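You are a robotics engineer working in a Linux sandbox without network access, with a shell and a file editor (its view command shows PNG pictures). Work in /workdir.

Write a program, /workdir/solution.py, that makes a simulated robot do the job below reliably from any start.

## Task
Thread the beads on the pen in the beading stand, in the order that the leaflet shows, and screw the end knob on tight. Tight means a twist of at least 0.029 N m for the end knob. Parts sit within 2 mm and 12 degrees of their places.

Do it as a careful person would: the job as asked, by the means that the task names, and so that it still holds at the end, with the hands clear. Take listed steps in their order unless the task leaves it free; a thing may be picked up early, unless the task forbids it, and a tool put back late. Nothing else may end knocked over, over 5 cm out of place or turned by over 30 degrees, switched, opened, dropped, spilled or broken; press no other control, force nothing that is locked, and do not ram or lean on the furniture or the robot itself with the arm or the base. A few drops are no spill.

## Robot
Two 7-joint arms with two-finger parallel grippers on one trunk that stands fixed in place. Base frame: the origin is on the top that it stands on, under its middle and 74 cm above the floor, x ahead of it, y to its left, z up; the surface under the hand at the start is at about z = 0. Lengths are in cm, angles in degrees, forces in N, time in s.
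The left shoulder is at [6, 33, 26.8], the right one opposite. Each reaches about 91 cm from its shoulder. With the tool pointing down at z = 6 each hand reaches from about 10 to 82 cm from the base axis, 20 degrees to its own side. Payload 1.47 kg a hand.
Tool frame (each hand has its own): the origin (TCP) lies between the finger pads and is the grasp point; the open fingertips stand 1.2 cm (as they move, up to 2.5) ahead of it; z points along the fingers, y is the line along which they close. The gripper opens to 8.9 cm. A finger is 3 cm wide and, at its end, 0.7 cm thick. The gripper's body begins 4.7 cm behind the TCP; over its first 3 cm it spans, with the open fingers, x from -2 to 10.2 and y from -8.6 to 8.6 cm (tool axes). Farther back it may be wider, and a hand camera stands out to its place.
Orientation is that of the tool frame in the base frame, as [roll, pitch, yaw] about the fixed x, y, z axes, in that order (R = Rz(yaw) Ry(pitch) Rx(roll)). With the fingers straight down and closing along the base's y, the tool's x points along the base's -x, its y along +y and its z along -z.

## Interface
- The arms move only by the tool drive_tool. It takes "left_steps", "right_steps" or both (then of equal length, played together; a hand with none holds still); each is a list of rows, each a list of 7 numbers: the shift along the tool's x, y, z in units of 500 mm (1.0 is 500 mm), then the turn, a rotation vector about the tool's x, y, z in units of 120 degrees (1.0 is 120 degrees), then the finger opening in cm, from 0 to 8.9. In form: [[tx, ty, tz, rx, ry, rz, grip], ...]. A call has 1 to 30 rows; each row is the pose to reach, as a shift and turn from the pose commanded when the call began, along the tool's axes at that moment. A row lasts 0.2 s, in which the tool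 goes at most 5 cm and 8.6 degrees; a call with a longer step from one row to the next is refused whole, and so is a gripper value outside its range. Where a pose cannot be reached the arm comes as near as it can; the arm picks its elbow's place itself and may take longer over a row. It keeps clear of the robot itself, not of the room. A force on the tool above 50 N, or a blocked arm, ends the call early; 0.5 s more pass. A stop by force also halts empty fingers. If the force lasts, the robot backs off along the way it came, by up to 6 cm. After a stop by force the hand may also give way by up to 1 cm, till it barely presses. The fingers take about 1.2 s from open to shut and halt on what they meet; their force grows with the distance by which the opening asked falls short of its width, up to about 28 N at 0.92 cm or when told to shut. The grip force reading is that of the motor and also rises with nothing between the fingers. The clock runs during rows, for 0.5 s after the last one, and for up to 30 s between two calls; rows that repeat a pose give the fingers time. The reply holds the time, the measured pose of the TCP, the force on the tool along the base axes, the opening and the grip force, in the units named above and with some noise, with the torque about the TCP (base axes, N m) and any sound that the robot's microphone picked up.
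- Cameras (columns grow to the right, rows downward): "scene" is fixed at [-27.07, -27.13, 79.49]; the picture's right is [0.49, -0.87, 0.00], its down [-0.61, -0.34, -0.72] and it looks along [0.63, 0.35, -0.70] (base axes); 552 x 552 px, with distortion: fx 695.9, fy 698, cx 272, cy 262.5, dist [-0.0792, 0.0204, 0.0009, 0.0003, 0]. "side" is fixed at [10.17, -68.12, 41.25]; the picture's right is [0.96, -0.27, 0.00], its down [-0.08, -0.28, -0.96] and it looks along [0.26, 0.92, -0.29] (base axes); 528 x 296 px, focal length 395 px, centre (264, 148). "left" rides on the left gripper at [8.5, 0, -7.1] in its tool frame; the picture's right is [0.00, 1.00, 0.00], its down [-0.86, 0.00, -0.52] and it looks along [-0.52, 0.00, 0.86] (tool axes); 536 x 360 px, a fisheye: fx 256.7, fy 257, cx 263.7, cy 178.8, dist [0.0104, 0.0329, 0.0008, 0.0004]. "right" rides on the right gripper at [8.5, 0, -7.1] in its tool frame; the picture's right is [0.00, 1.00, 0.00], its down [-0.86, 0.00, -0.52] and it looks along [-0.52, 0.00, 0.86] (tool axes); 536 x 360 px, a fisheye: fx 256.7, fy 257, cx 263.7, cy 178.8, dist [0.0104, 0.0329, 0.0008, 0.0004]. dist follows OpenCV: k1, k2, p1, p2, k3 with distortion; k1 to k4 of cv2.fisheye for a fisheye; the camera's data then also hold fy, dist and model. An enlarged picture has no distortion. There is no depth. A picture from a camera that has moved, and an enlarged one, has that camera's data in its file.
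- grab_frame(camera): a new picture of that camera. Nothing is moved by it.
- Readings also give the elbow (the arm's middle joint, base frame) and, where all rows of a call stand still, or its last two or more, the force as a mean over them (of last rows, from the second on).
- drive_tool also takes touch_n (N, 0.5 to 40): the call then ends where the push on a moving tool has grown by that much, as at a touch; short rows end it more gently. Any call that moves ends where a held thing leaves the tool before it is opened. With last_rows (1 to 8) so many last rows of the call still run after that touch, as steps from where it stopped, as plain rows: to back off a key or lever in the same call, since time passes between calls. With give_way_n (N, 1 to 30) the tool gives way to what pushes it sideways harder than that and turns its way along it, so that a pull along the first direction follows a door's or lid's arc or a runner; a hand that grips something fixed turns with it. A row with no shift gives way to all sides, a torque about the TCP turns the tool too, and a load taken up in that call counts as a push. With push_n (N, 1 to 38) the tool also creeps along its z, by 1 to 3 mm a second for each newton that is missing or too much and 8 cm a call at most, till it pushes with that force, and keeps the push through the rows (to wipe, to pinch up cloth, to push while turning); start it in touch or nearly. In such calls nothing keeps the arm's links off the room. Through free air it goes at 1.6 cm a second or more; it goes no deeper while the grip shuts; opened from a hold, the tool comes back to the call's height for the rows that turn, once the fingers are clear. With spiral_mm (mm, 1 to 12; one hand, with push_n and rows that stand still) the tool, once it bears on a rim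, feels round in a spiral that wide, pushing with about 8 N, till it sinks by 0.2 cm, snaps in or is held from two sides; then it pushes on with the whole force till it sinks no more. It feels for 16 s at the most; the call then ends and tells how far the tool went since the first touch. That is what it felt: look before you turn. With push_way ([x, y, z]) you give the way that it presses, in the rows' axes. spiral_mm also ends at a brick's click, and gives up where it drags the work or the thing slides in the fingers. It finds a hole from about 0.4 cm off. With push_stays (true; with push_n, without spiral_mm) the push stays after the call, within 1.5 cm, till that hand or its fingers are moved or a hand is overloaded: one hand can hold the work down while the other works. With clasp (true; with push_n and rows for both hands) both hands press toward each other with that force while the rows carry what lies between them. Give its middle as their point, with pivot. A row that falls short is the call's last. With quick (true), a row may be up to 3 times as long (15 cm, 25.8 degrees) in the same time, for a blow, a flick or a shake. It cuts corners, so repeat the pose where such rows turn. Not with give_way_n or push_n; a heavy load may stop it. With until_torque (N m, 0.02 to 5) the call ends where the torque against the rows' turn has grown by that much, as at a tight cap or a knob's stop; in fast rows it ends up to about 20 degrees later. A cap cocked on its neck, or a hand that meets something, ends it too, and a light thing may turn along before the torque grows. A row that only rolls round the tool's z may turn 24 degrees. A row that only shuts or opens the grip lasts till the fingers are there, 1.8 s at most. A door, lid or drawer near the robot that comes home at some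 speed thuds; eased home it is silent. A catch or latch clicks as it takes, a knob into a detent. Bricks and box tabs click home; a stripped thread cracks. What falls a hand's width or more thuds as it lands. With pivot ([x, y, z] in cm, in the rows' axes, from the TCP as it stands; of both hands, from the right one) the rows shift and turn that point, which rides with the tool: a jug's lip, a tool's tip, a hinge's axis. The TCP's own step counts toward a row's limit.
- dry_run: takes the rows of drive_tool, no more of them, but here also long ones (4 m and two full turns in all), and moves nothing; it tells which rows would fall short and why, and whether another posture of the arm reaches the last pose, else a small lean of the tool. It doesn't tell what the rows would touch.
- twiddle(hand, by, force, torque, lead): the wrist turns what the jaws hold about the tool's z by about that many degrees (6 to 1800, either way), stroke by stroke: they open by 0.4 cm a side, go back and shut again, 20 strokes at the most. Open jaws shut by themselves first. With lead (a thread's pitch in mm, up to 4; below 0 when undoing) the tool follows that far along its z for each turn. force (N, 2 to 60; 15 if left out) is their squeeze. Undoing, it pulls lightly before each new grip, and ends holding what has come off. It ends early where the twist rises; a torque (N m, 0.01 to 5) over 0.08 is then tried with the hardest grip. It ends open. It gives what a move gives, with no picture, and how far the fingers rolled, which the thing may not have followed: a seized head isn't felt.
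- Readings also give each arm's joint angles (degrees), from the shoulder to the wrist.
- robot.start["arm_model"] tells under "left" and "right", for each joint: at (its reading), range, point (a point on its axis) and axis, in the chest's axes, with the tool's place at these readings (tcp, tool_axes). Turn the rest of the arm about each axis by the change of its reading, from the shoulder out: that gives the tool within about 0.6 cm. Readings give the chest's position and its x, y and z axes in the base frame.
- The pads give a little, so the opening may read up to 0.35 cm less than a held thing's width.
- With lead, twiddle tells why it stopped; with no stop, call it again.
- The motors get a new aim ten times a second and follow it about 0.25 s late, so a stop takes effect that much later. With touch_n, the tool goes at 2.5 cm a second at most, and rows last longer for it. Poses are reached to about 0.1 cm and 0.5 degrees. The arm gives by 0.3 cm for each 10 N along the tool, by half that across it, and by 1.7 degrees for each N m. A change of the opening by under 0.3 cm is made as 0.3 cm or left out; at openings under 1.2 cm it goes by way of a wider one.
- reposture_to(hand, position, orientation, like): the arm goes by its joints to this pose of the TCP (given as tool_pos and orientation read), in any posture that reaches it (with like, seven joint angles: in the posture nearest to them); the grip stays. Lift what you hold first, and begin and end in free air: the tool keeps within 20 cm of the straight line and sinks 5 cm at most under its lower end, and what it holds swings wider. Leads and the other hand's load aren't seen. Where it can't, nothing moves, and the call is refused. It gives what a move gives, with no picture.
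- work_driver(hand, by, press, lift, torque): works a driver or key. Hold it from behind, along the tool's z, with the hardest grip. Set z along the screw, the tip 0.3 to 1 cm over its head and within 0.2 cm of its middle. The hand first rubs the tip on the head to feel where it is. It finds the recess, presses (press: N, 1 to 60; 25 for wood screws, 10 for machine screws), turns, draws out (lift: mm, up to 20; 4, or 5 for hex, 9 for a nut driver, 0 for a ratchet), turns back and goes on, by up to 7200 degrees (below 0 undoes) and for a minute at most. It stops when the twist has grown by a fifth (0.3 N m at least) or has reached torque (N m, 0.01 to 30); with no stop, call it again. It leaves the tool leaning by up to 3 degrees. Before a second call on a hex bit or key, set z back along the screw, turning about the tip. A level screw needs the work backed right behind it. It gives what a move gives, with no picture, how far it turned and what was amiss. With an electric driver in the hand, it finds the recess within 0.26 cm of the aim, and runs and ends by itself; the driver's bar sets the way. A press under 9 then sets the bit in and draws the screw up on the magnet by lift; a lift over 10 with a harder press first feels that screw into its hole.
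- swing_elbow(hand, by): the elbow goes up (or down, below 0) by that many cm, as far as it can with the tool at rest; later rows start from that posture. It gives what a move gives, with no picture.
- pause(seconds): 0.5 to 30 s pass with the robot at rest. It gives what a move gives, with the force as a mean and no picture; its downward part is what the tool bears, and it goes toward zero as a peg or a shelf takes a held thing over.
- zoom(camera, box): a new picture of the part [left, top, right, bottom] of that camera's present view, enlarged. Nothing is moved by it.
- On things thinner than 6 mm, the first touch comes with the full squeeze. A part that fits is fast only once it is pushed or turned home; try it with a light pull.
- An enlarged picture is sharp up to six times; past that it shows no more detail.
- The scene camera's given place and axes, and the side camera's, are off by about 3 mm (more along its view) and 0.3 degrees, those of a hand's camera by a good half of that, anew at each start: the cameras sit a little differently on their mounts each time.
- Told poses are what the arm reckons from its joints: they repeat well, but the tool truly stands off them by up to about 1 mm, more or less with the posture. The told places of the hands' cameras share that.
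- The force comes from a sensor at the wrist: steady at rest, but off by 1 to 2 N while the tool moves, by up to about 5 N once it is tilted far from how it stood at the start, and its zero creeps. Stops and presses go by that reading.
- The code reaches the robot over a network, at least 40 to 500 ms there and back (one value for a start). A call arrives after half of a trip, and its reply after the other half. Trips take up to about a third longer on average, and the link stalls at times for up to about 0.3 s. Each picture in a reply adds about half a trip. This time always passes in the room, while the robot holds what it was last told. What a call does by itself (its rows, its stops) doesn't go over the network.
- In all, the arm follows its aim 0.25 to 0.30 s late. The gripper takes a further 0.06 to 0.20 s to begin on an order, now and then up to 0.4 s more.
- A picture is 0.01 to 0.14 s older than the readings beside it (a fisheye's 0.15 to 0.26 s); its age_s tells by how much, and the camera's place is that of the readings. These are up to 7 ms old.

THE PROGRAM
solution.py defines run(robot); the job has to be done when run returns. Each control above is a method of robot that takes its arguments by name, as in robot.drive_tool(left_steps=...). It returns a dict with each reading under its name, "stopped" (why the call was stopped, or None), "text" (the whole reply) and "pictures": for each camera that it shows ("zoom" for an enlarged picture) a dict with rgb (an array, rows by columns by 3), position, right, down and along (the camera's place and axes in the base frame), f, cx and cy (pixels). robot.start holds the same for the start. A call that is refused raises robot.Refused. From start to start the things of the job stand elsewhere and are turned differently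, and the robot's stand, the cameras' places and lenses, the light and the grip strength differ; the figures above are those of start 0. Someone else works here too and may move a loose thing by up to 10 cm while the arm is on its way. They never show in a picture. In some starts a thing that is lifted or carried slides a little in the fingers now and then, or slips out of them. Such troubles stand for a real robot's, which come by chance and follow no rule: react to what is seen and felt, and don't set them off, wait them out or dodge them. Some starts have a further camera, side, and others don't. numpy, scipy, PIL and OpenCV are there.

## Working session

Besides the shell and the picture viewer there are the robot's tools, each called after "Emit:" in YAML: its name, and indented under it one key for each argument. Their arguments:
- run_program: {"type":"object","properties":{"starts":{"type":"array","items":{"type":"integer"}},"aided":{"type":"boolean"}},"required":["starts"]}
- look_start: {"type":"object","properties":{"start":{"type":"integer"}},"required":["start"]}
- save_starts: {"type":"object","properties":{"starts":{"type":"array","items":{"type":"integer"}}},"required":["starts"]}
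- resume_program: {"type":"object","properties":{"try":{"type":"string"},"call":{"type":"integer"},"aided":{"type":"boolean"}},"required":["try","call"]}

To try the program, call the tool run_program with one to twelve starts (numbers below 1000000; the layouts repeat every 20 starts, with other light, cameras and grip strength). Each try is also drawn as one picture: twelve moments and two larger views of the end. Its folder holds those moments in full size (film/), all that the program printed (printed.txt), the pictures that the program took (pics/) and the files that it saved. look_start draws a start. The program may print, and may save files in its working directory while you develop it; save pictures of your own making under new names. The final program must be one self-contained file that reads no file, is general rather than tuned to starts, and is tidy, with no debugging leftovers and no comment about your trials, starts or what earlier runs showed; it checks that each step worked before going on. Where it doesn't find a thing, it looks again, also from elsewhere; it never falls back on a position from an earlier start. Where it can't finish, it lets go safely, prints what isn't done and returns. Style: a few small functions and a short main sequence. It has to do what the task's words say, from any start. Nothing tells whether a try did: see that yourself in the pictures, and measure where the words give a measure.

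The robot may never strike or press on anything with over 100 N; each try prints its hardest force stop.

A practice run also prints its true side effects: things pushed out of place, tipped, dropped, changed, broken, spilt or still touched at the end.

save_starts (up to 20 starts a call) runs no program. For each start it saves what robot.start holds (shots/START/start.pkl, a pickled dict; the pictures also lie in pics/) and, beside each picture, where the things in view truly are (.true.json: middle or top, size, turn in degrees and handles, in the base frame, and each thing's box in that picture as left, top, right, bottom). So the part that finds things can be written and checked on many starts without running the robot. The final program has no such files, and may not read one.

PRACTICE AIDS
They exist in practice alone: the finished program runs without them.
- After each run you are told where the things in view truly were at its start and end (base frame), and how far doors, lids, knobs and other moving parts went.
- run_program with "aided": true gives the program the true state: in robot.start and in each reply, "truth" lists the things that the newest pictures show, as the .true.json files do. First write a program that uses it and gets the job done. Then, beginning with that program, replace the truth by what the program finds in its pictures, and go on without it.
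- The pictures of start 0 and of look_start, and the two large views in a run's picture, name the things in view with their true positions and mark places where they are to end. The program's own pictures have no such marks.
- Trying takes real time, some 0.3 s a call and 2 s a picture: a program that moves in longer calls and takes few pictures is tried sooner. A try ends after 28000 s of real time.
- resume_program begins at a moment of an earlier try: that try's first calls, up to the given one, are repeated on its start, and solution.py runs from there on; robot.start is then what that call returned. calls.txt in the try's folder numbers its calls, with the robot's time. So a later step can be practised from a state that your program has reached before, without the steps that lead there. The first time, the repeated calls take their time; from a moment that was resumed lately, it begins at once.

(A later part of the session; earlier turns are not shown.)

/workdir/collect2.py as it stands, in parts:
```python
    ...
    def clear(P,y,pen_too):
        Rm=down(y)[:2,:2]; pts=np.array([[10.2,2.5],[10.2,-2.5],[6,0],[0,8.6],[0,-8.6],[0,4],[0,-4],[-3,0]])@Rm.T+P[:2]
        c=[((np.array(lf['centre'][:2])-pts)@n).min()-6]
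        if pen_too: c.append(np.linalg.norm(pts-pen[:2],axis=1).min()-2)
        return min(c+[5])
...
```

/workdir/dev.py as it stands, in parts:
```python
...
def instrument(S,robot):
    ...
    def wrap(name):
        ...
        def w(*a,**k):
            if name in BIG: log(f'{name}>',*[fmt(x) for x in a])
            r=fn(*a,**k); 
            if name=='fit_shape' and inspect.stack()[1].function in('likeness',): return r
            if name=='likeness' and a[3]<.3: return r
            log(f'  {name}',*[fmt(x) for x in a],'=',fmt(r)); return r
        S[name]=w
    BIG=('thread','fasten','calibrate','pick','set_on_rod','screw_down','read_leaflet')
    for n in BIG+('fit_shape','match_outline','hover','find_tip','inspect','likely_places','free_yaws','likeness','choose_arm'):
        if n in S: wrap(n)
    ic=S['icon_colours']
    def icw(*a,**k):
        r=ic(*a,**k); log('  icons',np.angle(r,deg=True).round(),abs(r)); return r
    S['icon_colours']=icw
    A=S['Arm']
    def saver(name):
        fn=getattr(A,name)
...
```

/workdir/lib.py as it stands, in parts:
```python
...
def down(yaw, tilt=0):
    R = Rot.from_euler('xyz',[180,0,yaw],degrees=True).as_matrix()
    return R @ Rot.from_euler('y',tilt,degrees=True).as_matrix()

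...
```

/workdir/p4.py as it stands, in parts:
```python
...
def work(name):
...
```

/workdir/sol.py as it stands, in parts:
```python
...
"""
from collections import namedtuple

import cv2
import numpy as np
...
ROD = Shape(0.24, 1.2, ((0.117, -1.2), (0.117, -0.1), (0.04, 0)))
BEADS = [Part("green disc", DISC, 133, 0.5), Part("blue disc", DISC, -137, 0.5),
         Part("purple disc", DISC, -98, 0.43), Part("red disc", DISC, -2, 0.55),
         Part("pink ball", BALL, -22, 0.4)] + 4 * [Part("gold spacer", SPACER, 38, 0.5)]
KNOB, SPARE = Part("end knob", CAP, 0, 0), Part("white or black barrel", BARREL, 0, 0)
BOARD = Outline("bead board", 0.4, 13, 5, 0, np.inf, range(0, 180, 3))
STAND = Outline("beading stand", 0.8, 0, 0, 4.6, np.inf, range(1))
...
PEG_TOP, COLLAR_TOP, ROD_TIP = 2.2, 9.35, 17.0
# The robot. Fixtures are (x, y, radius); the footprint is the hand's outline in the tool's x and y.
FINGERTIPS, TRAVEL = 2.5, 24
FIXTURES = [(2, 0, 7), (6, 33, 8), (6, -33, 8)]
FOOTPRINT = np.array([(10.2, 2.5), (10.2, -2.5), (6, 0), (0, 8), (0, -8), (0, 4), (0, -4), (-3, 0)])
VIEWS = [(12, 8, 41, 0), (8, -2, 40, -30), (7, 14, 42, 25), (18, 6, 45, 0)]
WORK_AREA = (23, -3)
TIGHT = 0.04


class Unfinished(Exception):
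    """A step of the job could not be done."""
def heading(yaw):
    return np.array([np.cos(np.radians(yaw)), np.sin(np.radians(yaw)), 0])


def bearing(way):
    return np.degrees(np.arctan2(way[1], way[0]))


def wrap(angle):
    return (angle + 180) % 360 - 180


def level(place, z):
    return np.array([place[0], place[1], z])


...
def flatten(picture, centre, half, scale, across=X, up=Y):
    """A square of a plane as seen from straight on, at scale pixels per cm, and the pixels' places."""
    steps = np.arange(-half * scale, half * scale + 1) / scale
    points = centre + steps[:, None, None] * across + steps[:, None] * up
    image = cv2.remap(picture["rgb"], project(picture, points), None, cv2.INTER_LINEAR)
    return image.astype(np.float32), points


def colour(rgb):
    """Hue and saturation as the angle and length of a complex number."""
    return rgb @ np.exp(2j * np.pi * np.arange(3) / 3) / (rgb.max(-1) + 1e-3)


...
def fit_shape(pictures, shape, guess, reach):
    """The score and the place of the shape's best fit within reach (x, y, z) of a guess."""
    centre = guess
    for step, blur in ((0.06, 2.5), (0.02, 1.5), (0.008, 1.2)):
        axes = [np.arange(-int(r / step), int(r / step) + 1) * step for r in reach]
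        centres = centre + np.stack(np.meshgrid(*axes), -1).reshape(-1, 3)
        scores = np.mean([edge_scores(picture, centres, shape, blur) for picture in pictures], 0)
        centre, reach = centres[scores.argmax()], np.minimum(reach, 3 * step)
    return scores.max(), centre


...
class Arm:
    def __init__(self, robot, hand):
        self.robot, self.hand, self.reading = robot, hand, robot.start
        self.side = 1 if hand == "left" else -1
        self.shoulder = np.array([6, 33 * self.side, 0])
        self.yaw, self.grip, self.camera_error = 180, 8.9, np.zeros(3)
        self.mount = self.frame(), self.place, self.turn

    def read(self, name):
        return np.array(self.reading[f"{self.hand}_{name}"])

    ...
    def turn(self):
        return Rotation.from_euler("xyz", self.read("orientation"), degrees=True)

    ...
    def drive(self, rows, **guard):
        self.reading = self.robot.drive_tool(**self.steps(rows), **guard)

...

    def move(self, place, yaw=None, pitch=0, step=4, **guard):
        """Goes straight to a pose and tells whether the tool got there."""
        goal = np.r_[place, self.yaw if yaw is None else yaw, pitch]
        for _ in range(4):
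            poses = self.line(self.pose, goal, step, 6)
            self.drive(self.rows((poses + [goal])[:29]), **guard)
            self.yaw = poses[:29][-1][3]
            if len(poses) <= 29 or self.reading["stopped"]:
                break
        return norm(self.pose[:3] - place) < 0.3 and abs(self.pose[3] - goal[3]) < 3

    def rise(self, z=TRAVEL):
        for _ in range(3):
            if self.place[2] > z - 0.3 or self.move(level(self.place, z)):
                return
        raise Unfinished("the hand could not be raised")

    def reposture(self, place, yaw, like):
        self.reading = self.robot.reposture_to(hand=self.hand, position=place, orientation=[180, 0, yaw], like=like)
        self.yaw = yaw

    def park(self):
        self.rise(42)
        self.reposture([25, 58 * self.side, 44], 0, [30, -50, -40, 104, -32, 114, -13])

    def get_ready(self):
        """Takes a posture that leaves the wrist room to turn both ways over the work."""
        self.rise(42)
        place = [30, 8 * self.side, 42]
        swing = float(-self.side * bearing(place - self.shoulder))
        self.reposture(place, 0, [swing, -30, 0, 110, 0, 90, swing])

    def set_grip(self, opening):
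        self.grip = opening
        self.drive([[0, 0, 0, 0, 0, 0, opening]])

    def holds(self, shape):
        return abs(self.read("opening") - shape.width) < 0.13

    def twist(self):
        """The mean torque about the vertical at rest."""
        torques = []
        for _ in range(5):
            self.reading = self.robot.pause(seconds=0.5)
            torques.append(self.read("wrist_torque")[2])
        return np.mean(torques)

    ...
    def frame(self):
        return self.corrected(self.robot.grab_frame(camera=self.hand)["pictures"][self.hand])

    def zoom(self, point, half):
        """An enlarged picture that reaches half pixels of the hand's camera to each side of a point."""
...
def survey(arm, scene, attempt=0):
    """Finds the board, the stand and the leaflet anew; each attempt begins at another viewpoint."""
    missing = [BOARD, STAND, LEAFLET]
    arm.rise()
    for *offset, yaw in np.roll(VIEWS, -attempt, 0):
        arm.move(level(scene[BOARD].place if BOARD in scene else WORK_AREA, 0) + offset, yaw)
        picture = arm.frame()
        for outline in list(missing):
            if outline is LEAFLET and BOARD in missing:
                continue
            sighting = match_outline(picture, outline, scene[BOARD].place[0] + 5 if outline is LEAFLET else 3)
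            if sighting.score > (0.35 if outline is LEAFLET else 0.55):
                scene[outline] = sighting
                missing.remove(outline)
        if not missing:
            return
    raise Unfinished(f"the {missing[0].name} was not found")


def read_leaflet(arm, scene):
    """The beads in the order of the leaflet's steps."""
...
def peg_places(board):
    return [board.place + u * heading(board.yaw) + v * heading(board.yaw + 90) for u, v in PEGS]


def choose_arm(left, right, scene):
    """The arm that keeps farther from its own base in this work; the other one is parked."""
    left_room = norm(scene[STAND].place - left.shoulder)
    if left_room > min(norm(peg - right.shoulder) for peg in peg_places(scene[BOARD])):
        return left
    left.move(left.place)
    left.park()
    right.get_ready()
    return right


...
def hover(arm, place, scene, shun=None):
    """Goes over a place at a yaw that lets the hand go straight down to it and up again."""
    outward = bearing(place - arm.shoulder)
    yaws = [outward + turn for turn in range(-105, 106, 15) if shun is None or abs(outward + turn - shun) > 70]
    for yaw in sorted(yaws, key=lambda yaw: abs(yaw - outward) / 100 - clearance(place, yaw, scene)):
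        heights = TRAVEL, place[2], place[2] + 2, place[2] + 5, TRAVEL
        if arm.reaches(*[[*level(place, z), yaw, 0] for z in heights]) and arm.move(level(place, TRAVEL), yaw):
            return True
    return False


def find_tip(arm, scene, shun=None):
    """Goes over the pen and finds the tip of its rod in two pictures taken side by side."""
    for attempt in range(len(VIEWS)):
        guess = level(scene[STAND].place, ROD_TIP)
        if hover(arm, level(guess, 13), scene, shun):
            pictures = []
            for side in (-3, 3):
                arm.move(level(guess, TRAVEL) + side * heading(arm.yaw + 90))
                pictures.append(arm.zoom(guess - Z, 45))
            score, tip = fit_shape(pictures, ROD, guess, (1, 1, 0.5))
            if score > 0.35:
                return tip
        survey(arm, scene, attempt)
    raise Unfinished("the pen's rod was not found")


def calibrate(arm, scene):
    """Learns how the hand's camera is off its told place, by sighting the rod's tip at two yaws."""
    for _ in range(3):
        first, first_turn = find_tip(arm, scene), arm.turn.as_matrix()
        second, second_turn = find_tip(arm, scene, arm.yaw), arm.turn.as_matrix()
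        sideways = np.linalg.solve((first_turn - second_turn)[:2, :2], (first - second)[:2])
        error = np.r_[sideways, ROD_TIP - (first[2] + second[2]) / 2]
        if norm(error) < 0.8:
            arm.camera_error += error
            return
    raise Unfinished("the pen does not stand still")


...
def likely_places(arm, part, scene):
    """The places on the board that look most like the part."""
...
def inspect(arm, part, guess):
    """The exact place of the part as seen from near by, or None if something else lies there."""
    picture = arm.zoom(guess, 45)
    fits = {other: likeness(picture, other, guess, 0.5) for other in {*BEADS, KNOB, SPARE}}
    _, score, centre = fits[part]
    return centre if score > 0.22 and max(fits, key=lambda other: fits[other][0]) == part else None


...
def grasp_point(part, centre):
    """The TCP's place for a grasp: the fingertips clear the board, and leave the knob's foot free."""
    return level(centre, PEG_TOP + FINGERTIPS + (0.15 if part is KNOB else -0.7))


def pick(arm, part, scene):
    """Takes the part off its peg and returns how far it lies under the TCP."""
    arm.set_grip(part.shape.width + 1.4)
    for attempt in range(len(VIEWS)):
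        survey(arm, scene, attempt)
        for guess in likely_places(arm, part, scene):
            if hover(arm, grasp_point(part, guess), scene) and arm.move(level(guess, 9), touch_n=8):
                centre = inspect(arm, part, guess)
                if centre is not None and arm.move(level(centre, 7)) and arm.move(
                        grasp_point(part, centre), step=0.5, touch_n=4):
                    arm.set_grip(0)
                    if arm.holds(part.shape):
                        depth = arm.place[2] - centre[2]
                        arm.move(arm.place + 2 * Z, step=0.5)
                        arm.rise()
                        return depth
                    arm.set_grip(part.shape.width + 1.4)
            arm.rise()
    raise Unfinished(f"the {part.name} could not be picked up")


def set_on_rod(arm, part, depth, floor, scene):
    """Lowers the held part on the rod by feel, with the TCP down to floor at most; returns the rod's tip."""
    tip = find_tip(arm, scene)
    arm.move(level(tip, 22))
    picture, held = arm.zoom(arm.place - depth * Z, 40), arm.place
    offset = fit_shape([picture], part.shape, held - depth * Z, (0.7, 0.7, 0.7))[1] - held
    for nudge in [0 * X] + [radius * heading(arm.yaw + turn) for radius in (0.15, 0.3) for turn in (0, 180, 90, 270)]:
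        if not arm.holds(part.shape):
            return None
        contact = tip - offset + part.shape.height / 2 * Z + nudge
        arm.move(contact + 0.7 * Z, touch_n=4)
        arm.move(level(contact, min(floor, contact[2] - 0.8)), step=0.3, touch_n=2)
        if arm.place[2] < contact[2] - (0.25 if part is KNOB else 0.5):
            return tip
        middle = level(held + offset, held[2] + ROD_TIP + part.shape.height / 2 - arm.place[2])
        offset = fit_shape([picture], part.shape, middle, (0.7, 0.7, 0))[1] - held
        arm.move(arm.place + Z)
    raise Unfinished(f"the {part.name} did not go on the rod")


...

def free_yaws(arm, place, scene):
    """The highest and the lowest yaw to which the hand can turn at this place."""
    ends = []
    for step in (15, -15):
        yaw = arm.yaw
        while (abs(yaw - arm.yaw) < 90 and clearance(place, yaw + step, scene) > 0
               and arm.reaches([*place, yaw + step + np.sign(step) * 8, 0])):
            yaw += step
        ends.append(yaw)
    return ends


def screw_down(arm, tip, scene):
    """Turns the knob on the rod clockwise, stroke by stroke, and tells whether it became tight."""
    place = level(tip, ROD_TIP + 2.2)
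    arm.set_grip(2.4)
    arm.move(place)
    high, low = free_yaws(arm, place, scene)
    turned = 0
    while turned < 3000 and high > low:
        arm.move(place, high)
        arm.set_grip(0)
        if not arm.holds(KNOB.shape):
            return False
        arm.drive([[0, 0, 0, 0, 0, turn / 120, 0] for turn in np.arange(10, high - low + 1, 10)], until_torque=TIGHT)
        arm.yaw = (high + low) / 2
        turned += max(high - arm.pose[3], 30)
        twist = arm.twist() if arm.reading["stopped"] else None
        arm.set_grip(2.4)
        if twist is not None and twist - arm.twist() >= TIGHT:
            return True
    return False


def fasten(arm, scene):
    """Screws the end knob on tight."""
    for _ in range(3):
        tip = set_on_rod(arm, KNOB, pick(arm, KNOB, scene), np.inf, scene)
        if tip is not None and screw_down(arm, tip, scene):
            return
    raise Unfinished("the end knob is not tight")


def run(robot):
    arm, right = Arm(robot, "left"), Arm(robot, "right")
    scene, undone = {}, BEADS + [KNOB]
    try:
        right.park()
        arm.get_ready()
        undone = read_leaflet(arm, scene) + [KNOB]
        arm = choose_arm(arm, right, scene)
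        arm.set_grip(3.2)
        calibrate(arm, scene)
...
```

```bash
cd /workdir && cp sol.py sol_v1.py && python - <<'E'
s=open('sol.py').read()
def rep(a,b):
    global s
    assert s.count(a)==1,(s.count(a),a); s=s.replace(a,b)
rep("TIGHT = 0.04\n","TIGHT = 0.036\n")
rep("""        self.yaw, self.grip, self.camera_error = 180, 8.9, np.zeros(3)
""","""        self.yaw, self.grip, self.camera_error, self.last_grasp = 180, 8.9, np.zeros(3), None
""")
rep('''    def move(self, place, yaw=None''','''    def lowest(self, place):
        """How low the tool gets over a place before the elbow is fully folded."""
        out = norm((place - self.shoulder)[:2]) - 7.6
        return 2.1 + np.sqrt(max(16 ** 2 - out ** 2, 0))

    def move(self, place, yaw=None''')
rep('''    def reposture(self, place, yaw, like):
        self.reading = self.robot.reposture_to(hand=self.hand, position=place, orientation=[180, 0, yaw], like=like)
        self.yaw = yaw

    def park(self):
        self.rise(42)
        self.reposture([25, 58 * self.side, 44], 0, [30, -50, -40, 104, -32, 114, -13])

    def get_ready(self):
        """Takes a posture that leaves the wrist room to turn both ways over the work."""
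        self.rise(42)
        place = [30, 8 * self.side, 42]
        swing = float(-self.side * bearing(place - self.shoulder))
        self.reposture(place, 0, [swing, -30, 0, 110, 0, 90, swing])
''','''    def roll(self, angle):
        """Turns the tool clockwise and follows the thread down."""
        self.drive([[0, 0, part * angle * 3e-4 / 50, 0, 0, part * angle / 120, self.grip] for part in (0.5, 1, 1)])
        self.yaw -= angle

    def reposture(self, place, yaw, like):
        self.reading = self.robot.reposture_to(hand=self.hand, position=np.float64(place).tolist(),
                                               orientation=[180, 0, float(yaw)], like=np.float64(like).tolist())
        self.yaw = yaw

    def park(self):
        self.rise(42)
        self.reposture([25, 58 * self.side, 44], 0, [30, -50, -40, 104, -32, 114, -13])

    def overlook(self, place, yaw):
        """Goes to a pose high up, in a posture that leaves the wrist room to turn both ways."""
        self.rise()
        self.move(place)
        swing = -self.side * bearing(place - self.shoulder)
        with suppress(self.robot.Refused):
            self.reposture(place, yaw, [swing, -30, 0, 110, 0, 90, swing + self.side * yaw])
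''')
rep("from collections import namedtuple\n","from collections import namedtuple\nfrom contextlib import suppress\n")
rep('''    arm.rise()
    for *offset, yaw in np.roll(VIEWS, -attempt, 0):
        arm.move(level(scene[BOARD].place if BOARD in scene else WORK_AREA, 0) + offset, yaw)
''','''    for *offset, yaw in np.roll(VIEWS, -attempt, 0):
        arm.overlook(level(scene[BOARD].place if BOARD in scene else WORK_AREA, 0) + offset, yaw)
''')
rep('''    """The arm that keeps farther from its own base in this work; the other one is parked."""
    left_room = norm(scene[STAND].place - left.shoulder)
    if left_room > min(norm(peg - right.shoulder) for peg in peg_places(scene[BOARD])):
        return left
    left.move(left.place)
    left.park()
    right.get_ready()
    return right
''','''    """The left arm, unless the pen stands too near to it and the right one gets down to every peg."""
    if left.lowest(scene[STAND].place) < DEEPEST or max(map(right.lowest, peg_places(scene[BOARD]))) > 3.8:
        return left
    left.move(left.place)
    left.park()
    survey(right, scene)
    return right
''')
rep("FINGERTIPS, TRAVEL = 2.5, 24\n","FINGERTIPS, TRAVEL, DEEPEST = 2.5, 24, 13.2\n")
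rep('''    outward = bearing(place - arm.shoulder)
''','''    outward, place = bearing(place - arm.shoulder), level(place, max(place[2], arm.lowest(place)))
''')
rep('''def find_tip(arm, scene, shun=None):
    """Goes over the pen and finds the tip of its rod in two pictures taken side by side."""
    for attempt in range(len(VIEWS)):
        guess = level(scene[STAND].place, ROD_TIP)
        if hover(arm, level(guess, 13), scene, shun):
            pictures = []
            for side in (-3, 3):
                arm.move(level(guess, TRAVEL) + side * heading(arm.yaw + 90))
                pictures.append(arm.zoom(guess - Z, 45))
            score, tip = fit_shape(pictures, ROD, guess, (1, 1, 0.5))
            if score > 0.35:
                return tip
''','''def find_tip(arm, scene, shun=None, height_reach=0):
    """Goes over the pen and finds the tip of its rod in two pictures taken side by side."""
    for attempt, spread in enumerate((4, 2.5, 6, 4)):
        guess = level(scene[STAND].place, ROD_TIP)
        if hover(arm, level(guess, DEEPEST), scene, shun):
            pictures = []
            for side in (-spread, spread):
                arm.move(level(guess, TRAVEL) + side * heading(arm.yaw + 90) - attempt * heading(arm.yaw))
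                pictures.append(arm.zoom(guess - Z, 45))
            _, tip = fit_shape(pictures, ROD, guess, (1, 1, height_reach))
            if all(fit_shape([picture], ROD, tip, (0.1, 0.1, 0))[0] > 0.31 for picture in pictures):
                return tip
''')
rep('''        first, first_turn = find_tip(arm, scene), arm.turn.as_matrix()
        second, second_turn = find_tip(arm, scene, arm.yaw), arm.turn.as_matrix()
''','''        first, first_turn = find_tip(arm, scene, None, 0.9), arm.turn.as_matrix()
        second, second_turn = find_tip(arm, scene, arm.yaw, 0.9), arm.turn.as_matrix()
''')
rep("        if norm(error) < 0.8:\n","        if norm(error) < 1:\n")
i=s.index('def pick(arm'); j=s.index('def free_yaws')
s=s[:i]+'''def pick(arm, part, scene):
    """Takes the part off its peg and returns where it lies in the tool's frame."""
    arm.set_grip(part.shape.width + 1.4)
    for attempt in range(len(VIEWS)):
        survey(arm, scene, attempt)
        for guess in likely_places(arm, part, scene):
            if hover(arm, grasp_point(part, guess), scene) and arm.move(level(guess, 9), touch_n=8):
                centre = inspect(arm, part, guess)
                if centre is not None and arm.move(level(centre, 7)) and arm.move(
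                        grasp_point(part, centre), step=0.5, touch_n=4):
                    arm.set_grip(0)
                    if arm.holds(part.shape):
                        arm.last_grasp, in_hand = arm.pose, arm.turn.inv().apply(centre - arm.place)
                        arm.move(arm.place + 2 * Z, step=0.5)
                        arm.rise()
                        return in_hand
                    arm.set_grip(part.shape.width + 1.4)
            arm.rise()
    raise Unfinished(f"the {part.name} could not be picked up")


def let_go(arm):
    """Sets a part that is still held back on its peg, and lifts the open hand clear."""
    if arm.grip == 0 and arm.read("opening") > 0.5:
        place, yaw = arm.last_grasp[:3], arm.last_grasp[3]
        arm.move(level(arm.place, TRAVEL))
        arm.move(level(place, TRAVEL), yaw)
        arm.move(place, touch_n=3)
    arm.set_grip(3.2)
    arm.move(level(arm.place, TRAVEL))


def set_on_rod(arm, part, in_hand, floor, scene):
    """Lowers the held part on the rod by feel, with the TCP down to floor at most, and opens the hand.

    Returns the rod's tip, or None if the part did not go on.
    """
    tip = find_tip(arm, scene)
    arm.move(level(tip, 22))
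    hand, expected = arm.place, arm.place + arm.turn.apply(in_hand)
    picture = arm.zoom(expected, 40)
    _, centre = fit_shape([picture], part.shape, expected, (0.7, 0.7, 0))
    if abs((centre - expected) @ heading(arm.yaw)) > 0.15:
        _, centre = fit_shape([picture], part.shape, expected, (0.7, 0.7, 0.7))
    for nudge in [0 * X] + [radius * heading(arm.yaw + turn) for radius in (0.15, 0.3) for turn in (0, 180, 90, 270)]:
        contact = tip + hand - centre + part.shape.height / 2 * Z + nudge
        arm.move(contact + 0.7 * Z, touch_n=4)
        arm.move(level(contact, min(max(floor, arm.lowest(tip)), contact[2] - 0.8)), step=0.3, touch_n=2)
        if not arm.holds(part.shape):
            break
        if arm.place[2] < contact[2] - (0.25 if part is KNOB else 0.5):
            arm.set_grip(part.shape.width + 1.2)
            return tip
        felt = level(centre, hand[2] - arm.place[2] + ROD_TIP + part.shape.height / 2)
        _, centre = fit_shape([picture], part.shape, felt, (0.7, 0.7, 0))
        arm.move(arm.place + Z)
    let_go(arm)
    return None


def seen_on_rod(arm, bead, middle):
    """Whether the bead lies on the rod with its middle there, as seen from above or from either side."""
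    arm.rise(ROD_TIP + 4)
    for side in (0, 3, -3):
        arm.move(level(middle, ROD_TIP + 4) + side * heading(arm.yaw + 90))
        picture = arm.zoom(middle, 45)
        score, centre = fit_shape([picture], bead.shape, middle, (0.4, 0.4, 0.15))
        hue = np.angle(colour(np.median(flatten(picture, centre, 0.45, 12)[0], (0, 1))), deg=True)
        if score - abs(wrap(hue - bead.hue)) / 300 > 0.38:
            return True
    return False


def thread(arm, bead, top, scene):
    """Threads a bead on the stack whose top is at that height."""
    for _ in range(3):
        tip = set_on_rod(arm, bead, pick(arm, bead, scene), max(DEEPEST, top + FINGERTIPS + 0.1), scene)
        if tip is not None and seen_on_rod(arm, bead, level(tip, top + bead.shape.height / 2)):
            return
    raise Unfinished(f"the {bead.name} is not on the rod")


'''+s[j:]
i=s.index('def screw_down'); 
s=s[:i]+'''def screw_down(arm, tip, scene):
    """Turns the knob on the rod, stroke by stroke, till the twist is high in two steps running.

    Returns False if the knob is not there.
    """
    place = level(tip, ROD_TIP + 2.2)
    arm.move(place)
    high, low = free_yaws(arm, place, scene)
    firm_steps = 0
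    for _ in range(int(3200 / max(high - low, 15))):
        arm.move(place, high)
        idle = arm.twist()
        arm.set_grip(0)
        if not arm.holds(KNOB.shape):
            arm.set_grip(2.4)
            return False
        while arm.yaw > low + 1 and firm_steps < 2:
            arm.roll(15)
            firm = arm.read("wrist_torque")[2] - idle > TIGHT / 2 and arm.twist() - idle >= TIGHT
            firm_steps = firm_steps + 1 if firm else 0
        arm.set_grip(2.4)
        if firm_steps == 2:
            return True
    raise Unfinished("the end knob does not get tight")


def fasten(arm, scene):
    """Screws the end knob on tight."""
    for _ in range(3):
        tip = set_on_rod(arm, KNOB, pick(arm, KNOB, scene), np.inf, scene)
        if tip is not None and screw_down(arm, tip, scene):
            return
    raise Unfinished("the end knob is not on the rod")


def run(robot):
    arm, right = Arm(robot, "left"), Arm(robot, "right")
    scene, undone = {}, BEADS + [KNOB]
    try:
        right.park()
        arm.rise(42)
        undone = read_leaflet(arm, scene) + [KNOB]
        arm = choose_arm(arm, right, scene)
        arm.set_grip(3.2)
        calibrate(arm, scene)
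        top = COLLAR_TOP
        while undone[0] is not KNOB:
            thread(arm, undone[0], top, scene)
            top += undone.pop(0).shape.height
        fasten(arm, scene)
        print("The beads are threaded and the end knob is tight.")
    except (Unfinished, robot.Refused) as reason:
        print(f"Stopped: {reason}. Not done: {', '.join(part.name for part in undone)}.")
    let_go(arm)
    arm.move(level(arm.place, 32))
'''
open('sol.py','w').write(s)
d=open('dev.py').read()
d=d.replace("'likeness','choose_arm')","'choose_arm','seen_on_rod','let_go')").replace("if name=='likeness' and a[3]<.3: return r","if name=='likeness': return r")
open('dev.py','w').write(d)
E
python -c "import sol"; grep -n "likeness" dev.py
```

```text
40:            if name=='fit_shape' and inspect.stack()[1].function in('likeness',): return r
41:            if name=='likeness': return r
```

Emit:
run_program:
  starts: [77,64]
  aided: true

```text
start 77: the program ran to its end; ended at 31 s after 18 calls; force stops 0; side effects: none; picture: runs/021_start77/film.png
truly, at the start (base frame, cm): beadable pen middle [13.0, 17.5, 9.2], turned -90.0 degrees; disc bead middle [19.8, -7.7, 2.6], turned 75.0 degrees; spacer bead middle [18.6, 5.7, 2.5], turned 75.0 degrees; disc bead middle [14.2, -10.5, 2.6], turned 75.0 degrees; spacer bead middle [17.5, 1.6, 2.5], turned 75.0 degrees; glitter ball bead middle [21.9, 0.4, 3.1], turned 75.0 degrees; spacer bead middle [16.4, -2.4, 2.5], turned 75.0 degrees; disc bead middle [17.6, -15.8, 2.6], turned 75.0 degrees; spacer bead middle [15.3, -6.5, 2.5], turned 75.0 degrees; disc bead middle [13.1, -14.6, 2.6], turned 75.0 degrees; end knob middle [23.0, 4.5, 2.9], turned 75.0 degrees; beading leaflet middle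 [42.0, 19.3, 13.3], turned -87.0 degrees; folded purple t-shirt middle [33.0, -33.0, 3.1], turned -89.0 degrees; folded purple t-shirt middle [34.0, -32.6, 1.0], turned -91.0 degrees; barrel bead middle [20.8, -3.6, 2.9], turned 75.0 degrees; barrel bead middle [18.7, -11.7, 2.9], turned 75.0 degrees
truly, at the end (base frame, cm): beadable pen middle [13.0, 17.5, 9.2], turned -90.0 degrees; disc bead middle [19.8, -7.7, 2.6], turned 75.0 degrees; spacer bead middle [18.6, 5.7, 2.5], turned 75.0 degrees; disc bead middle [14.2, -10.5, 2.6], turned 75.0 degrees; spacer bead middle [17.5, 1.6, 2.5], turned 75.0 degrees; glitter ball bead middle [21.9, 0.4, 3.1], turned 75.0 degrees; spacer bead middle [16.4, -2.4, 2.5], turned 75.0 degrees; disc bead middle [17.6, -15.8, 2.6], turned 75.0 degrees; spacer bead middle [15.3, -6.5, 2.5], turned 75.0 degrees; disc bead middle [13.1, -14.6, 2.6], turned 75.0 degrees; end knob middle [23.0, 4.5, 2.9], turned 75.0 degrees; beading stand middle [13.0, 17.5, 2.6], turned -90.0 degrees; beading leaflet middle [42.0, 19.3, 13.3], turned -87.0 degrees; barrel bead middle [20.8, -3.6, 2.9], turned 75.0 degrees; bead board middle [18.1, -5.1, 1.3], turned -105.0 degrees; barrel bead middle [18.7, -11.7, 2.9], turned 75.0 degrees
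EXC  = (cv2.remap(np.gradient(image, axis=axis), pixels, None, cv2.INTER_LINEAR) for axis in (1, 0))
              ~~~~~~~~~^^^^^^^^^^^^^^^^^^^^^^^^^^^^^^^^^^^^^^^^^^^^^^^^^^^^^^^^^^^^^^^
cv2.error: OpenCV(4.12.0) /io/opencv/modules/imgproc/src/imgwarp.cpp:1713: error: (-215:Assertion failed) dst.cols < SHRT_MAX && dst.rows < SHRT_MAX && src.cols < SHRT_MAX && src.rows < SHRT_MAX in function 'remap'

start 64: the program ran to its end; ended at 43 s after 24 calls; force stops 0; side effects: none; picture: runs/021_start64/film.png
truly, at the start (base frame, cm): beadable pen middle [18.0, 27.5, 9.2], turned -90.0 degrees; disc bead middle [18.0, 1.7, 2.6], turned 60.0 degrees; spacer bead middle [20.3, 14.9, 2.5], turned 60.0 degrees; disc bead middle [11.9, 0.4, 2.6], turned 60.0 degrees; spacer bead middle [18.2, 11.3, 2.5], turned 60.0 degrees; glitter ball bead middle [22.2, 9.0, 3.1], turned 60.0 degrees; spacer bead middle [16.1, 7.6, 2.5], turned 60.0 degrees; disc bead middle [13.8, -5.6, 2.6], turned 60.0 degrees; spacer bead middle [14.0, 4.0, 2.5], turned 60.0 degrees; disc bead middle [9.8, -3.3, 2.6], turned 60.0 degrees; end knob middle [24.3, 12.6, 2.9], turned 60.0 degrees; beading leaflet middle [46.4, 15.6, 13.3], turned -90.0 degrees; folded purple t-shirt middle [38.0, -23.0, 3.1], turned -89.0 degrees; folded purple t-shirt middle [39.0, -22.5, 1.0], turned -91.0 degrees; barrel bead middle [20.1, 5.3, 2.9], turned 60.0 degrees; purple t-shirt middle [37.3, 68.9, 3.4], its own corners (two of the hem, then the upper outer ends) [[35.8, 64.5, 0.1], [35.4, 70.0, 0.1], [35.4, 78.8, 0.1], [42.4, 64.4, 0.1]], the middle of its top edge [37.5, 71.9, 5.7], 19% lying open
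truly, at the end (base frame, cm): beadable pen middle [18.0, 27.5, 9.2], turned -90.0 degrees; disc bead middle [18.0, 1.7, 2.6], turned 60.0 degrees; spacer bead middle [20.3, 14.9, 2.5], turned 60.0 degrees; disc bead middle [11.9, 0.4, 2.6], turned 60.0 degrees; spacer bead middle [18.2, 11.3, 2.5], turned 60.0 degrees; glitter ball bead middle [22.2, 9.0, 3.1], turned 60.0 degrees; spacer bead middle [16.1, 7.6, 2.5], turned 60.0 degrees; disc bead middle [13.8, -5.6, 2.6], turned 60.0 degrees; spacer bead middle [14.0, 4.0, 2.5], turned 60.0 degrees; disc bead middle [9.8, -3.3, 2.6], turned 60.0 degrees; end knob middle [24.3, 12.6, 2.9], turned 60.0 degrees; beading stand middle [18.0, 27.5, 2.6], turned -90.0 degrees; barrel bead middle [20.1, 5.3, 2.9], turned 60.0 degrees; bead board middle [17.1, 4.7, 1.3], turned -120.0 degrees; beading leaflet middle [46.4, 15.6, 13.3], turned -90.0 degrees; barrel bead middle [15.9, -1.9, 2.9], turned 60.0 degrees
EXC  = (cv2.remap(np.gradient(image, axis=axis), pixels, None, cv2.INTER_LINEAR) for axis in (1, 0))
              ~~~~~~~~~^^^^^^^^^^^^^^^^^^^^^^^^^^^^^^^^^^^^^^^^^^^^^^^^^^^^^^^^^^^^^^^
cv2.error: OpenCV(4.12.0) /io/opencv/modules/imgproc/src/imgwarp.cpp:1713: error: (-215:Assertion failed) dst.cols < SHRT_MAX && dst.rows < SHRT_MAX && src.cols < SHRT_MAX && src.rows < SHRT_MAX in function 'remap'
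```

```bash
cd /workdir && sed -i 's/((0.06, 2.5), (0.02, 1.5), (0.008, 1.2))/((0.065, 2.5), (0.02, 1.5), (0.008, 1.2))/' sol.py && python -c "
print((2*int(1/.065)+1)**2*(2*int(.9/.065)+1))"
```

```text
25947
```

Emit:
run_program:
  starts: [77,64]
  aided: true

```text
start 77: the program ran to its end; ended at 956 s after 608 calls; force stops 0; side effects: none; picture: runs/022_start77/film.png
truly, at the start (base frame, cm): beadable pen middle [13.0, 17.5, 9.2], turned -90.0 degrees; disc bead middle [19.8, -7.7, 2.6], turned 75.0 degrees; spacer bead middle [18.6, 5.7, 2.5], turned 75.0 degrees; disc bead middle [14.2, -10.5, 2.6], turned 75.0 degrees; spacer bead middle [17.5, 1.6, 2.5], turned 75.0 degrees; glitter ball bead middle [21.9, 0.4, 3.1], turned 75.0 degrees; spacer bead middle [16.4, -2.4, 2.5], turned 75.0 degrees; disc bead middle [17.6, -15.8, 2.6], turned 75.0 degrees; spacer bead middle [15.3, -6.5, 2.5], turned 75.0 degrees; disc bead middle [13.1, -14.6, 2.6], turned 75.0 degrees; end knob middle [23.0, 4.5, 2.9], turned 75.0 degrees; beading leaflet middle [42.0, 19.3, 13.3], turned -87.0 degrees; folded purple t-shirt middle [33.0, -33.0, 3.1], turned -89.0 degrees; folded purple t-shirt middle [34.0, -32.6, 1.0], turned -91.0 degrees; barrel bead middle [20.8, -3.6, 2.9], turned 75.0 degrees; barrel bead middle [18.7, -11.7, 2.9], turned 75.0 degrees
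truly, at the end (base frame, cm): beadable pen middle [13.0, 17.5, 9.2], turned -97.0 degrees; disc bead middle [13.0, 17.5, 9.8], turned 80.0 degrees; disc bead middle [13.0, 17.5, 11.0], turned 92.0 degrees; spacer bead middle [13.0, 17.6, 11.6], turned 40.0 degrees; glitter ball bead middle [13.0, 17.5, 12.8], turned 68.0 degrees; spacer bead middle [13.0, 17.5, 14.0], turned 20.0 degrees; disc bead middle [13.0, 17.5, 14.6], turned 83.0 degrees; spacer bead middle [13.0, 17.5, 15.2], turned 60.0 degrees; disc bead middle [13.0, 17.5, 15.8], turned 41.0 degrees; end knob middle [13.0, 17.5, 16.9], turned 11.0 degrees; beading stand middle [13.0, 17.5, 2.6], turned -90.0 degrees; beading leaflet middle [42.0, 19.3, 13.3], turned -87.0 degrees; barrel bead middle [20.8, -3.6, 2.9], turned 75.0 degrees; bead board middle [18.1, -5.1, 1.3], turned -105.0 degrees; barrel bead middle [18.7, -11.7, 2.9], turned 75.0 degrees
The beads are threaded and the end knob is tight.

start 64: the program ran to its end; ended at 1137 s after 720 calls; force stops 0; side effects: none; picture: runs/022_start64/film.png
truly, at the start (base frame, cm): beadable pen middle [18.0, 27.5, 9.2], turned -90.0 degrees; disc bead middle [18.0, 1.7, 2.6], turned 60.0 degrees; spacer bead middle [20.3, 14.9, 2.5], turned 60.0 degrees; disc bead middle [11.9, 0.4, 2.6], turned 60.0 degrees; spacer bead middle [18.2, 11.3, 2.5], turned 60.0 degrees; glitter ball bead middle [22.2, 9.0, 3.1], turned 60.0 degrees; spacer bead middle [16.1, 7.6, 2.5], turned 60.0 degrees; disc bead middle [13.8, -5.6, 2.6], turned 60.0 degrees; spacer bead middle [14.0, 4.0, 2.5], turned 60.0 degrees; disc bead middle [9.8, -3.3, 2.6], turned 60.0 degrees; end knob middle [24.3, 12.6, 2.9], turned 60.0 degrees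; beading leaflet middle [46.4, 15.6, 13.3], turned -90.0 degrees; folded purple t-shirt middle [38.0, -23.0, 3.1], turned -89.0 degrees; folded purple t-shirt middle [39.0, -22.5, 1.0], turned -91.0 degrees; barrel bead middle [20.1, 5.3, 2.9], turned 60.0 degrees; purple t-shirt middle [37.3, 68.9, 3.4], its own corners (two of the hem, then the upper outer ends) [[35.8, 64.5, 0.1], [35.4, 70.0, 0.1], [35.4, 78.8, 0.1], [42.4, 64.4, 0.1]], the middle of its top edge [37.5, 71.9, 5.7], 19% lying open
truly, at the end (base frame, cm): beadable pen middle [18.0, 27.5, 9.2], turned -97.0 degrees; disc bead middle [18.0, 27.4, 9.8], turned 5.0 degrees; spacer bead middle [17.9, 27.5, 10.4], turned 24.0 degrees; disc bead middle [17.9, 27.5, 11.0], turned 24.0 degrees; spacer bead middle [18.0, 27.5, 11.6], turned -2.0 degrees; glitter ball bead middle [18.0, 27.5, 12.8], turned -16.0 degrees; spacer bead middle [18.0, 27.5, 14.0], turned -29.0 degrees; disc bead middle [18.0, 27.5, 14.6], turned 69.0 degrees; spacer bead middle [18.0, 27.5, 15.2], turned 22.0 degrees; disc bead middle [18.0, 27.5, 15.8], turned 22.0 degrees; end knob middle [18.0, 27.5, 16.9], turned -59.0 degrees; beading stand middle [18.0, 27.5, 2.6], turned -90.0 degrees; barrel bead middle [20.1, 5.3, 2.9], turned 60.0 degrees; beading leaflet middle [46.4, 15.6, 13.3], turned -90.0 degrees; bead board middle [17.1, 4.7, 1.3], turned -120.0 degrees; barrel bead middle [15.9, -1.9, 2.9], turned 60.0 degrees
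The beads are threaded and the end knob is tight.
```

```bash
cd /workdir; for d in runs/022_start77 runs/022_start64; do echo $d; tail -1 $d/log.txt; grep -n "twist\|free_yaws\|STOP\|SOUND\|REFUSED\|dry" $d/log.txt | cut -c1-220 | tail -32; done; tail -42 runs/022_start77/log.txt | cut -c1-150
```

```text
runs/022_start77
END calls 608 pics 78 real 1716
517:    #314 drive l t507.2 [13.06, 17.45, 19.3] [179.8, 0.0, -65.3] F [0.0, 0.0, 0.4] Tz 0.01 op 1.32 j [ 57 -70   7 169   7  81  -7] STOP stopped in row 6 (left hand): the force on the tool changed by as much as was as
522:  free_yaws  [13.01 17.6  19.2 ]  = (25.017 -169.983)
529:  twist 0.0
552:  twist 0.01
575:  twist 0.006
598:  twist 0.01
621:  twist 0.0
644:  twist 0.0
667:  twist 0.0
690:  twist -0.008
713:  twist 0.0
736:  twist -0.004
759:  twist -0.01
782:  twist -0.01
792:  twist 0.01
799:  twist 0.014
806:  twist 0.03
813:  twist 0.044
runs/022_start64
END calls 720 pics 80 real 1942
546:  free_yaws  [17.98 27.48 19.2 ]  = (18.811 -71.189)
553:  twist 0.0
568:  twist -0.004
583:  twist -0.002
598:  twist 0.01
613:  twist 0.012
628:  twist 0.0
643:  twist 0.0
658:  twist -0.01
673:  twist -0.008
688:  twist -0.004
703:  twist 0.0
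718:  twist -0.006
733:  twist -0.01
745:  twist 0.002
754:  twist -0.002
769:  twist -0.01
780:  twist 0.01
790:  twist 0.0
805:  twist 0.006
820:  twist -0.002
835:  twist 0.01
850:  twist 0.0
865:  twist -0.01
880:  twist 0.0
895:  twist 0.0
910:  twist -0.002
925:  twist -0.008
933:  twist 0.012
940:  twist 0.026
947:  twist 0.03
954:  twist 0.05
    #577 pause l t916.1 [12.98, 17.63, 19.16] [-179.8, 0.0, 25.2] F [-0.1, -0.3, -0.2] Tz -0.01 op 2.39 j [ 30 -78  27 168  26  89  61]  
  twist -0.01
    #578 drive l t917.5 [12.98, 17.63, 19.15] [-179.8, 0.0, 25.2] F [-0.1, -0.4, -0.3] Tz -0.01 op 1.24 j [ 30 -78  27 168  26  89  61]  
    #579 drive l t918.9 [13.01, 17.63, 19.15] [-179.9, 0.0, 10.0] F [-0.2, -0.5, -0.1] Tz -0.01 op 1.24 j [ 34 -76  24 168  23  87  49]  
    #580 drive l t920.2 [13.01, 17.62, 19.15] [-179.9, 0.1, -4.8] F [-0.6, -0.5, -0.3] Tz 0.0 op 1.24 j [ 38 -74  21 168  20  86  38]  
    #581 drive l t921.6 [13.03, 17.63, 19.15] [-180.0, 0.1, -19.7] F [-0.1, -0.8, -0.1] Tz 0.02 op 1.24 j [ 43 -73  18 169  17  84  26]  
    #582 pause l t922.9 [13.02, 17.64, 19.15] [-180.0, 0.1, -19.7] F [-0.2, -0.8, -0.1] Tz 0.01 op 1.24 j [ 43 -73  18 169  17  84  26]  
    #583 pause l t924.1 [13.02, 17.64, 19.15] [-180.0, 0.1, -19.7] F [-0.2, -0.7, -0.2] Tz 0.01 op 1.24 j [ 43 -73  18 169  17  84  26]  
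    #584 pause l t925.4 [13.02, 17.64, 19.15] [-180.0, 0.2, -19.7] F [-0.2, -0.8, -0.3] Tz 0.01 op 1.24 j [ 43 -73  18 169  17  84  26]  
    #585 pause l t926.6 [13.02, 17.64, 19.15] [-180.0, 0.2, -19.7] F [-0.3, -0.8, -0.3] Tz 0.01 op 1.24 j [ 43 -73  18 169  17  84  26]  
    #586 pause l t927.9 [13.02, 17.64, 19.15] [-180.0, 0.2, -19.7] F [-0.3, -0.7, -0.3] Tz 0.01 op 1.24 j [ 43 -73  18 169  17  84  26]  
  twist 0.01
    #587 drive l t929.2 [13.03, 17.63, 19.15] [-180.0, 0.1, -34.7] F [-0.1, -0.6, -0.2] Tz 0.02 op 1.24 j [ 47 -72  15 169  14  83  15]  
    #588 pause l t930.5 [13.03, 17.63, 19.15] [-180.0, 0.1, -34.7] F [-0.2, -0.6, -0.4] Tz 0.02 op 1.24 j [ 47 -72  15 169  14  83  15]  
    #589 pause l t931.7 [13.03, 17.64, 19.15] [-180.0, 0.1, -34.7] F [-0.2, -0.7, -0.3] Tz 0.02 op 1.24 j [ 47 -72  15 169  14  83  15]  
    #590 pause l t933.0 [13.03, 17.64, 19.15] [-180.0, 0.1, -34.7] F [-0.3, -0.6, -0.3] Tz 0.01 op 1.24 j [ 47 -72  15 169  14  83  15]  
    #591 pause l t934.2 [13.03, 17.64, 19.15] [-180.0, 0.1, -34.7] F [-0.2, -0.6, -0.3] Tz 0.01 op 1.24 j [ 47 -72  15 169  14  83  15]  
    #592 pause l t935.5 [13.03, 17.64, 19.15] [-180.0, 0.1, -34.7] F [-0.4, -0.6, -0.3] Tz 0.01 op 1.24 j [ 47 -72  15 169  14  83  15]  
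  twist 0.014
    #593 drive l t936.9 [13.03, 17.63, 19.15] [180.0, 0.1, -50.0] F [-0.3, -0.7, -0.3] Tz 0.04 op 1.24 j [ 51 -71  12 169  11  82   3]  
    #594 pause l t938.1 [13.03, 17.63, 19.15] [180.0, 0.1, -49.9] F [-0.4, -0.6, -0.3] Tz 0.04 op 1.24 j [ 51 -71  12 169  11  82   3]  
    #595 pause l t939.3 [13.03, 17.63, 19.15] [180.0, 0.1, -49.9] F [-0.3, -0.6, -0.4] Tz 0.03 op 1.24 j [ 51 -71  12 169  11  82   3]  
    #596 pause l t940.6 [13.03, 17.63, 19.15] [180.0, 0.1, -49.9] F [-0.4, -0.6, -0.3] Tz 0.03 op 1.24 j [ 51 -71  12 169  11  82   3]  
    #597 pause l t941.8 [13.03, 17.63, 19.15] [180.0, 0.1, -49.9] F [-0.4, -0.6, -0.2] Tz 0.03 op 1.24 j [ 51 -71  12 169  11  82   3]  
    #598 pause l t943.1 [13.03, 17.63, 19.15] [180.0, 0.1, -49.9] F [-0.3, -0.6, -0.4] Tz 0.02 op 1.24 j [ 51 -71  12 169  11  82   3]  
  twist 0.03
    #599 drive l t944.5 [13.04, 17.6, 19.15] [179.9, 0.1, -65.0] F [-0.6, -0.6, -0.2] Tz 0.06 op 1.24 j [ 55 -70   8 169   8  81  -8]  
    #600 pause l t945.7 [13.04, 17.61, 19.15] [179.9, 0.1, -65.0] F [-0.5, -0.7, -0.4] Tz 0.05 op 1.24 j [ 55 -70   8 169   8  81  -8]  
    #601 pause l t946.9 [13.04, 17.61, 19.15] [179.9, 0.1, -65.0] F [-0.6, -0.7, -0.3] Tz 0.05 op 1.24 j [ 55 -70   8 169   8  81  -8]  
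    #602 pause l t948.2 [13.04, 17.61, 19.15] [179.9, 0.1, -65.0] F [-0.6, -0.7, -0.3] Tz 0.04 op 1.24 j [ 55 -70   8 169   8  81  -8]  
    #603 pause l t949.4 [13.04, 17.61, 19.15] [179.9, 0.1, -65.0] F [-0.5, -0.7, -0.3] Tz 0.04 op 1.24 j [ 55 -70   8 169   8  81  -8]  
    #604 pause l t950.7 [13.04, 17.61, 19.15] [179.9, 0.1, -65.0] F [-0.5, -0.7, -0.3] Tz 0.04 op 1.24 j [ 55 -70   8 169   8  81  -8]  
  twist 0.044
    #605 drive l t952.1 [13.04, 17.61, 19.14] [179.9, 0.1, -65.0] F [-0.1, -0.5, -0.4] Tz -0.01 op 2.35 j [ 55 -70   8 169   8  81  -8]  
  screw_down  [13.01 17.6  17.  ]  = True
  fasten   = None
PRINT The beads are threaded and the end knob is tight.
    #606 drive l t953.5 [13.04, 17.61, 19.14] [179.9, 0.1, -65.0] F [-0.1, -0.5, -0.4] Tz -0.01 op 3.15 j [ 55 -70   8 169   8  81  -8]  
    #607 drive l t954.8 [13.01, 17.68, 24.03] [179.9, 0.1, -65.0] F [0.0, -0.4, -0.5] Tz -0.02 op 3.15 j [ 55 -69   6 161   6  88  -8]  
  let_go  = None
    #608 drive l t956.2 [13.02, 17.69, 32.07] [179.9, 0.1, -65.0] F [-0.2, -0.5, -0.6] Tz -0.01 op 3.15 j [ 54 -64   5 146   5  98  -8]  
END calls 608 pics 78 real 1716
```

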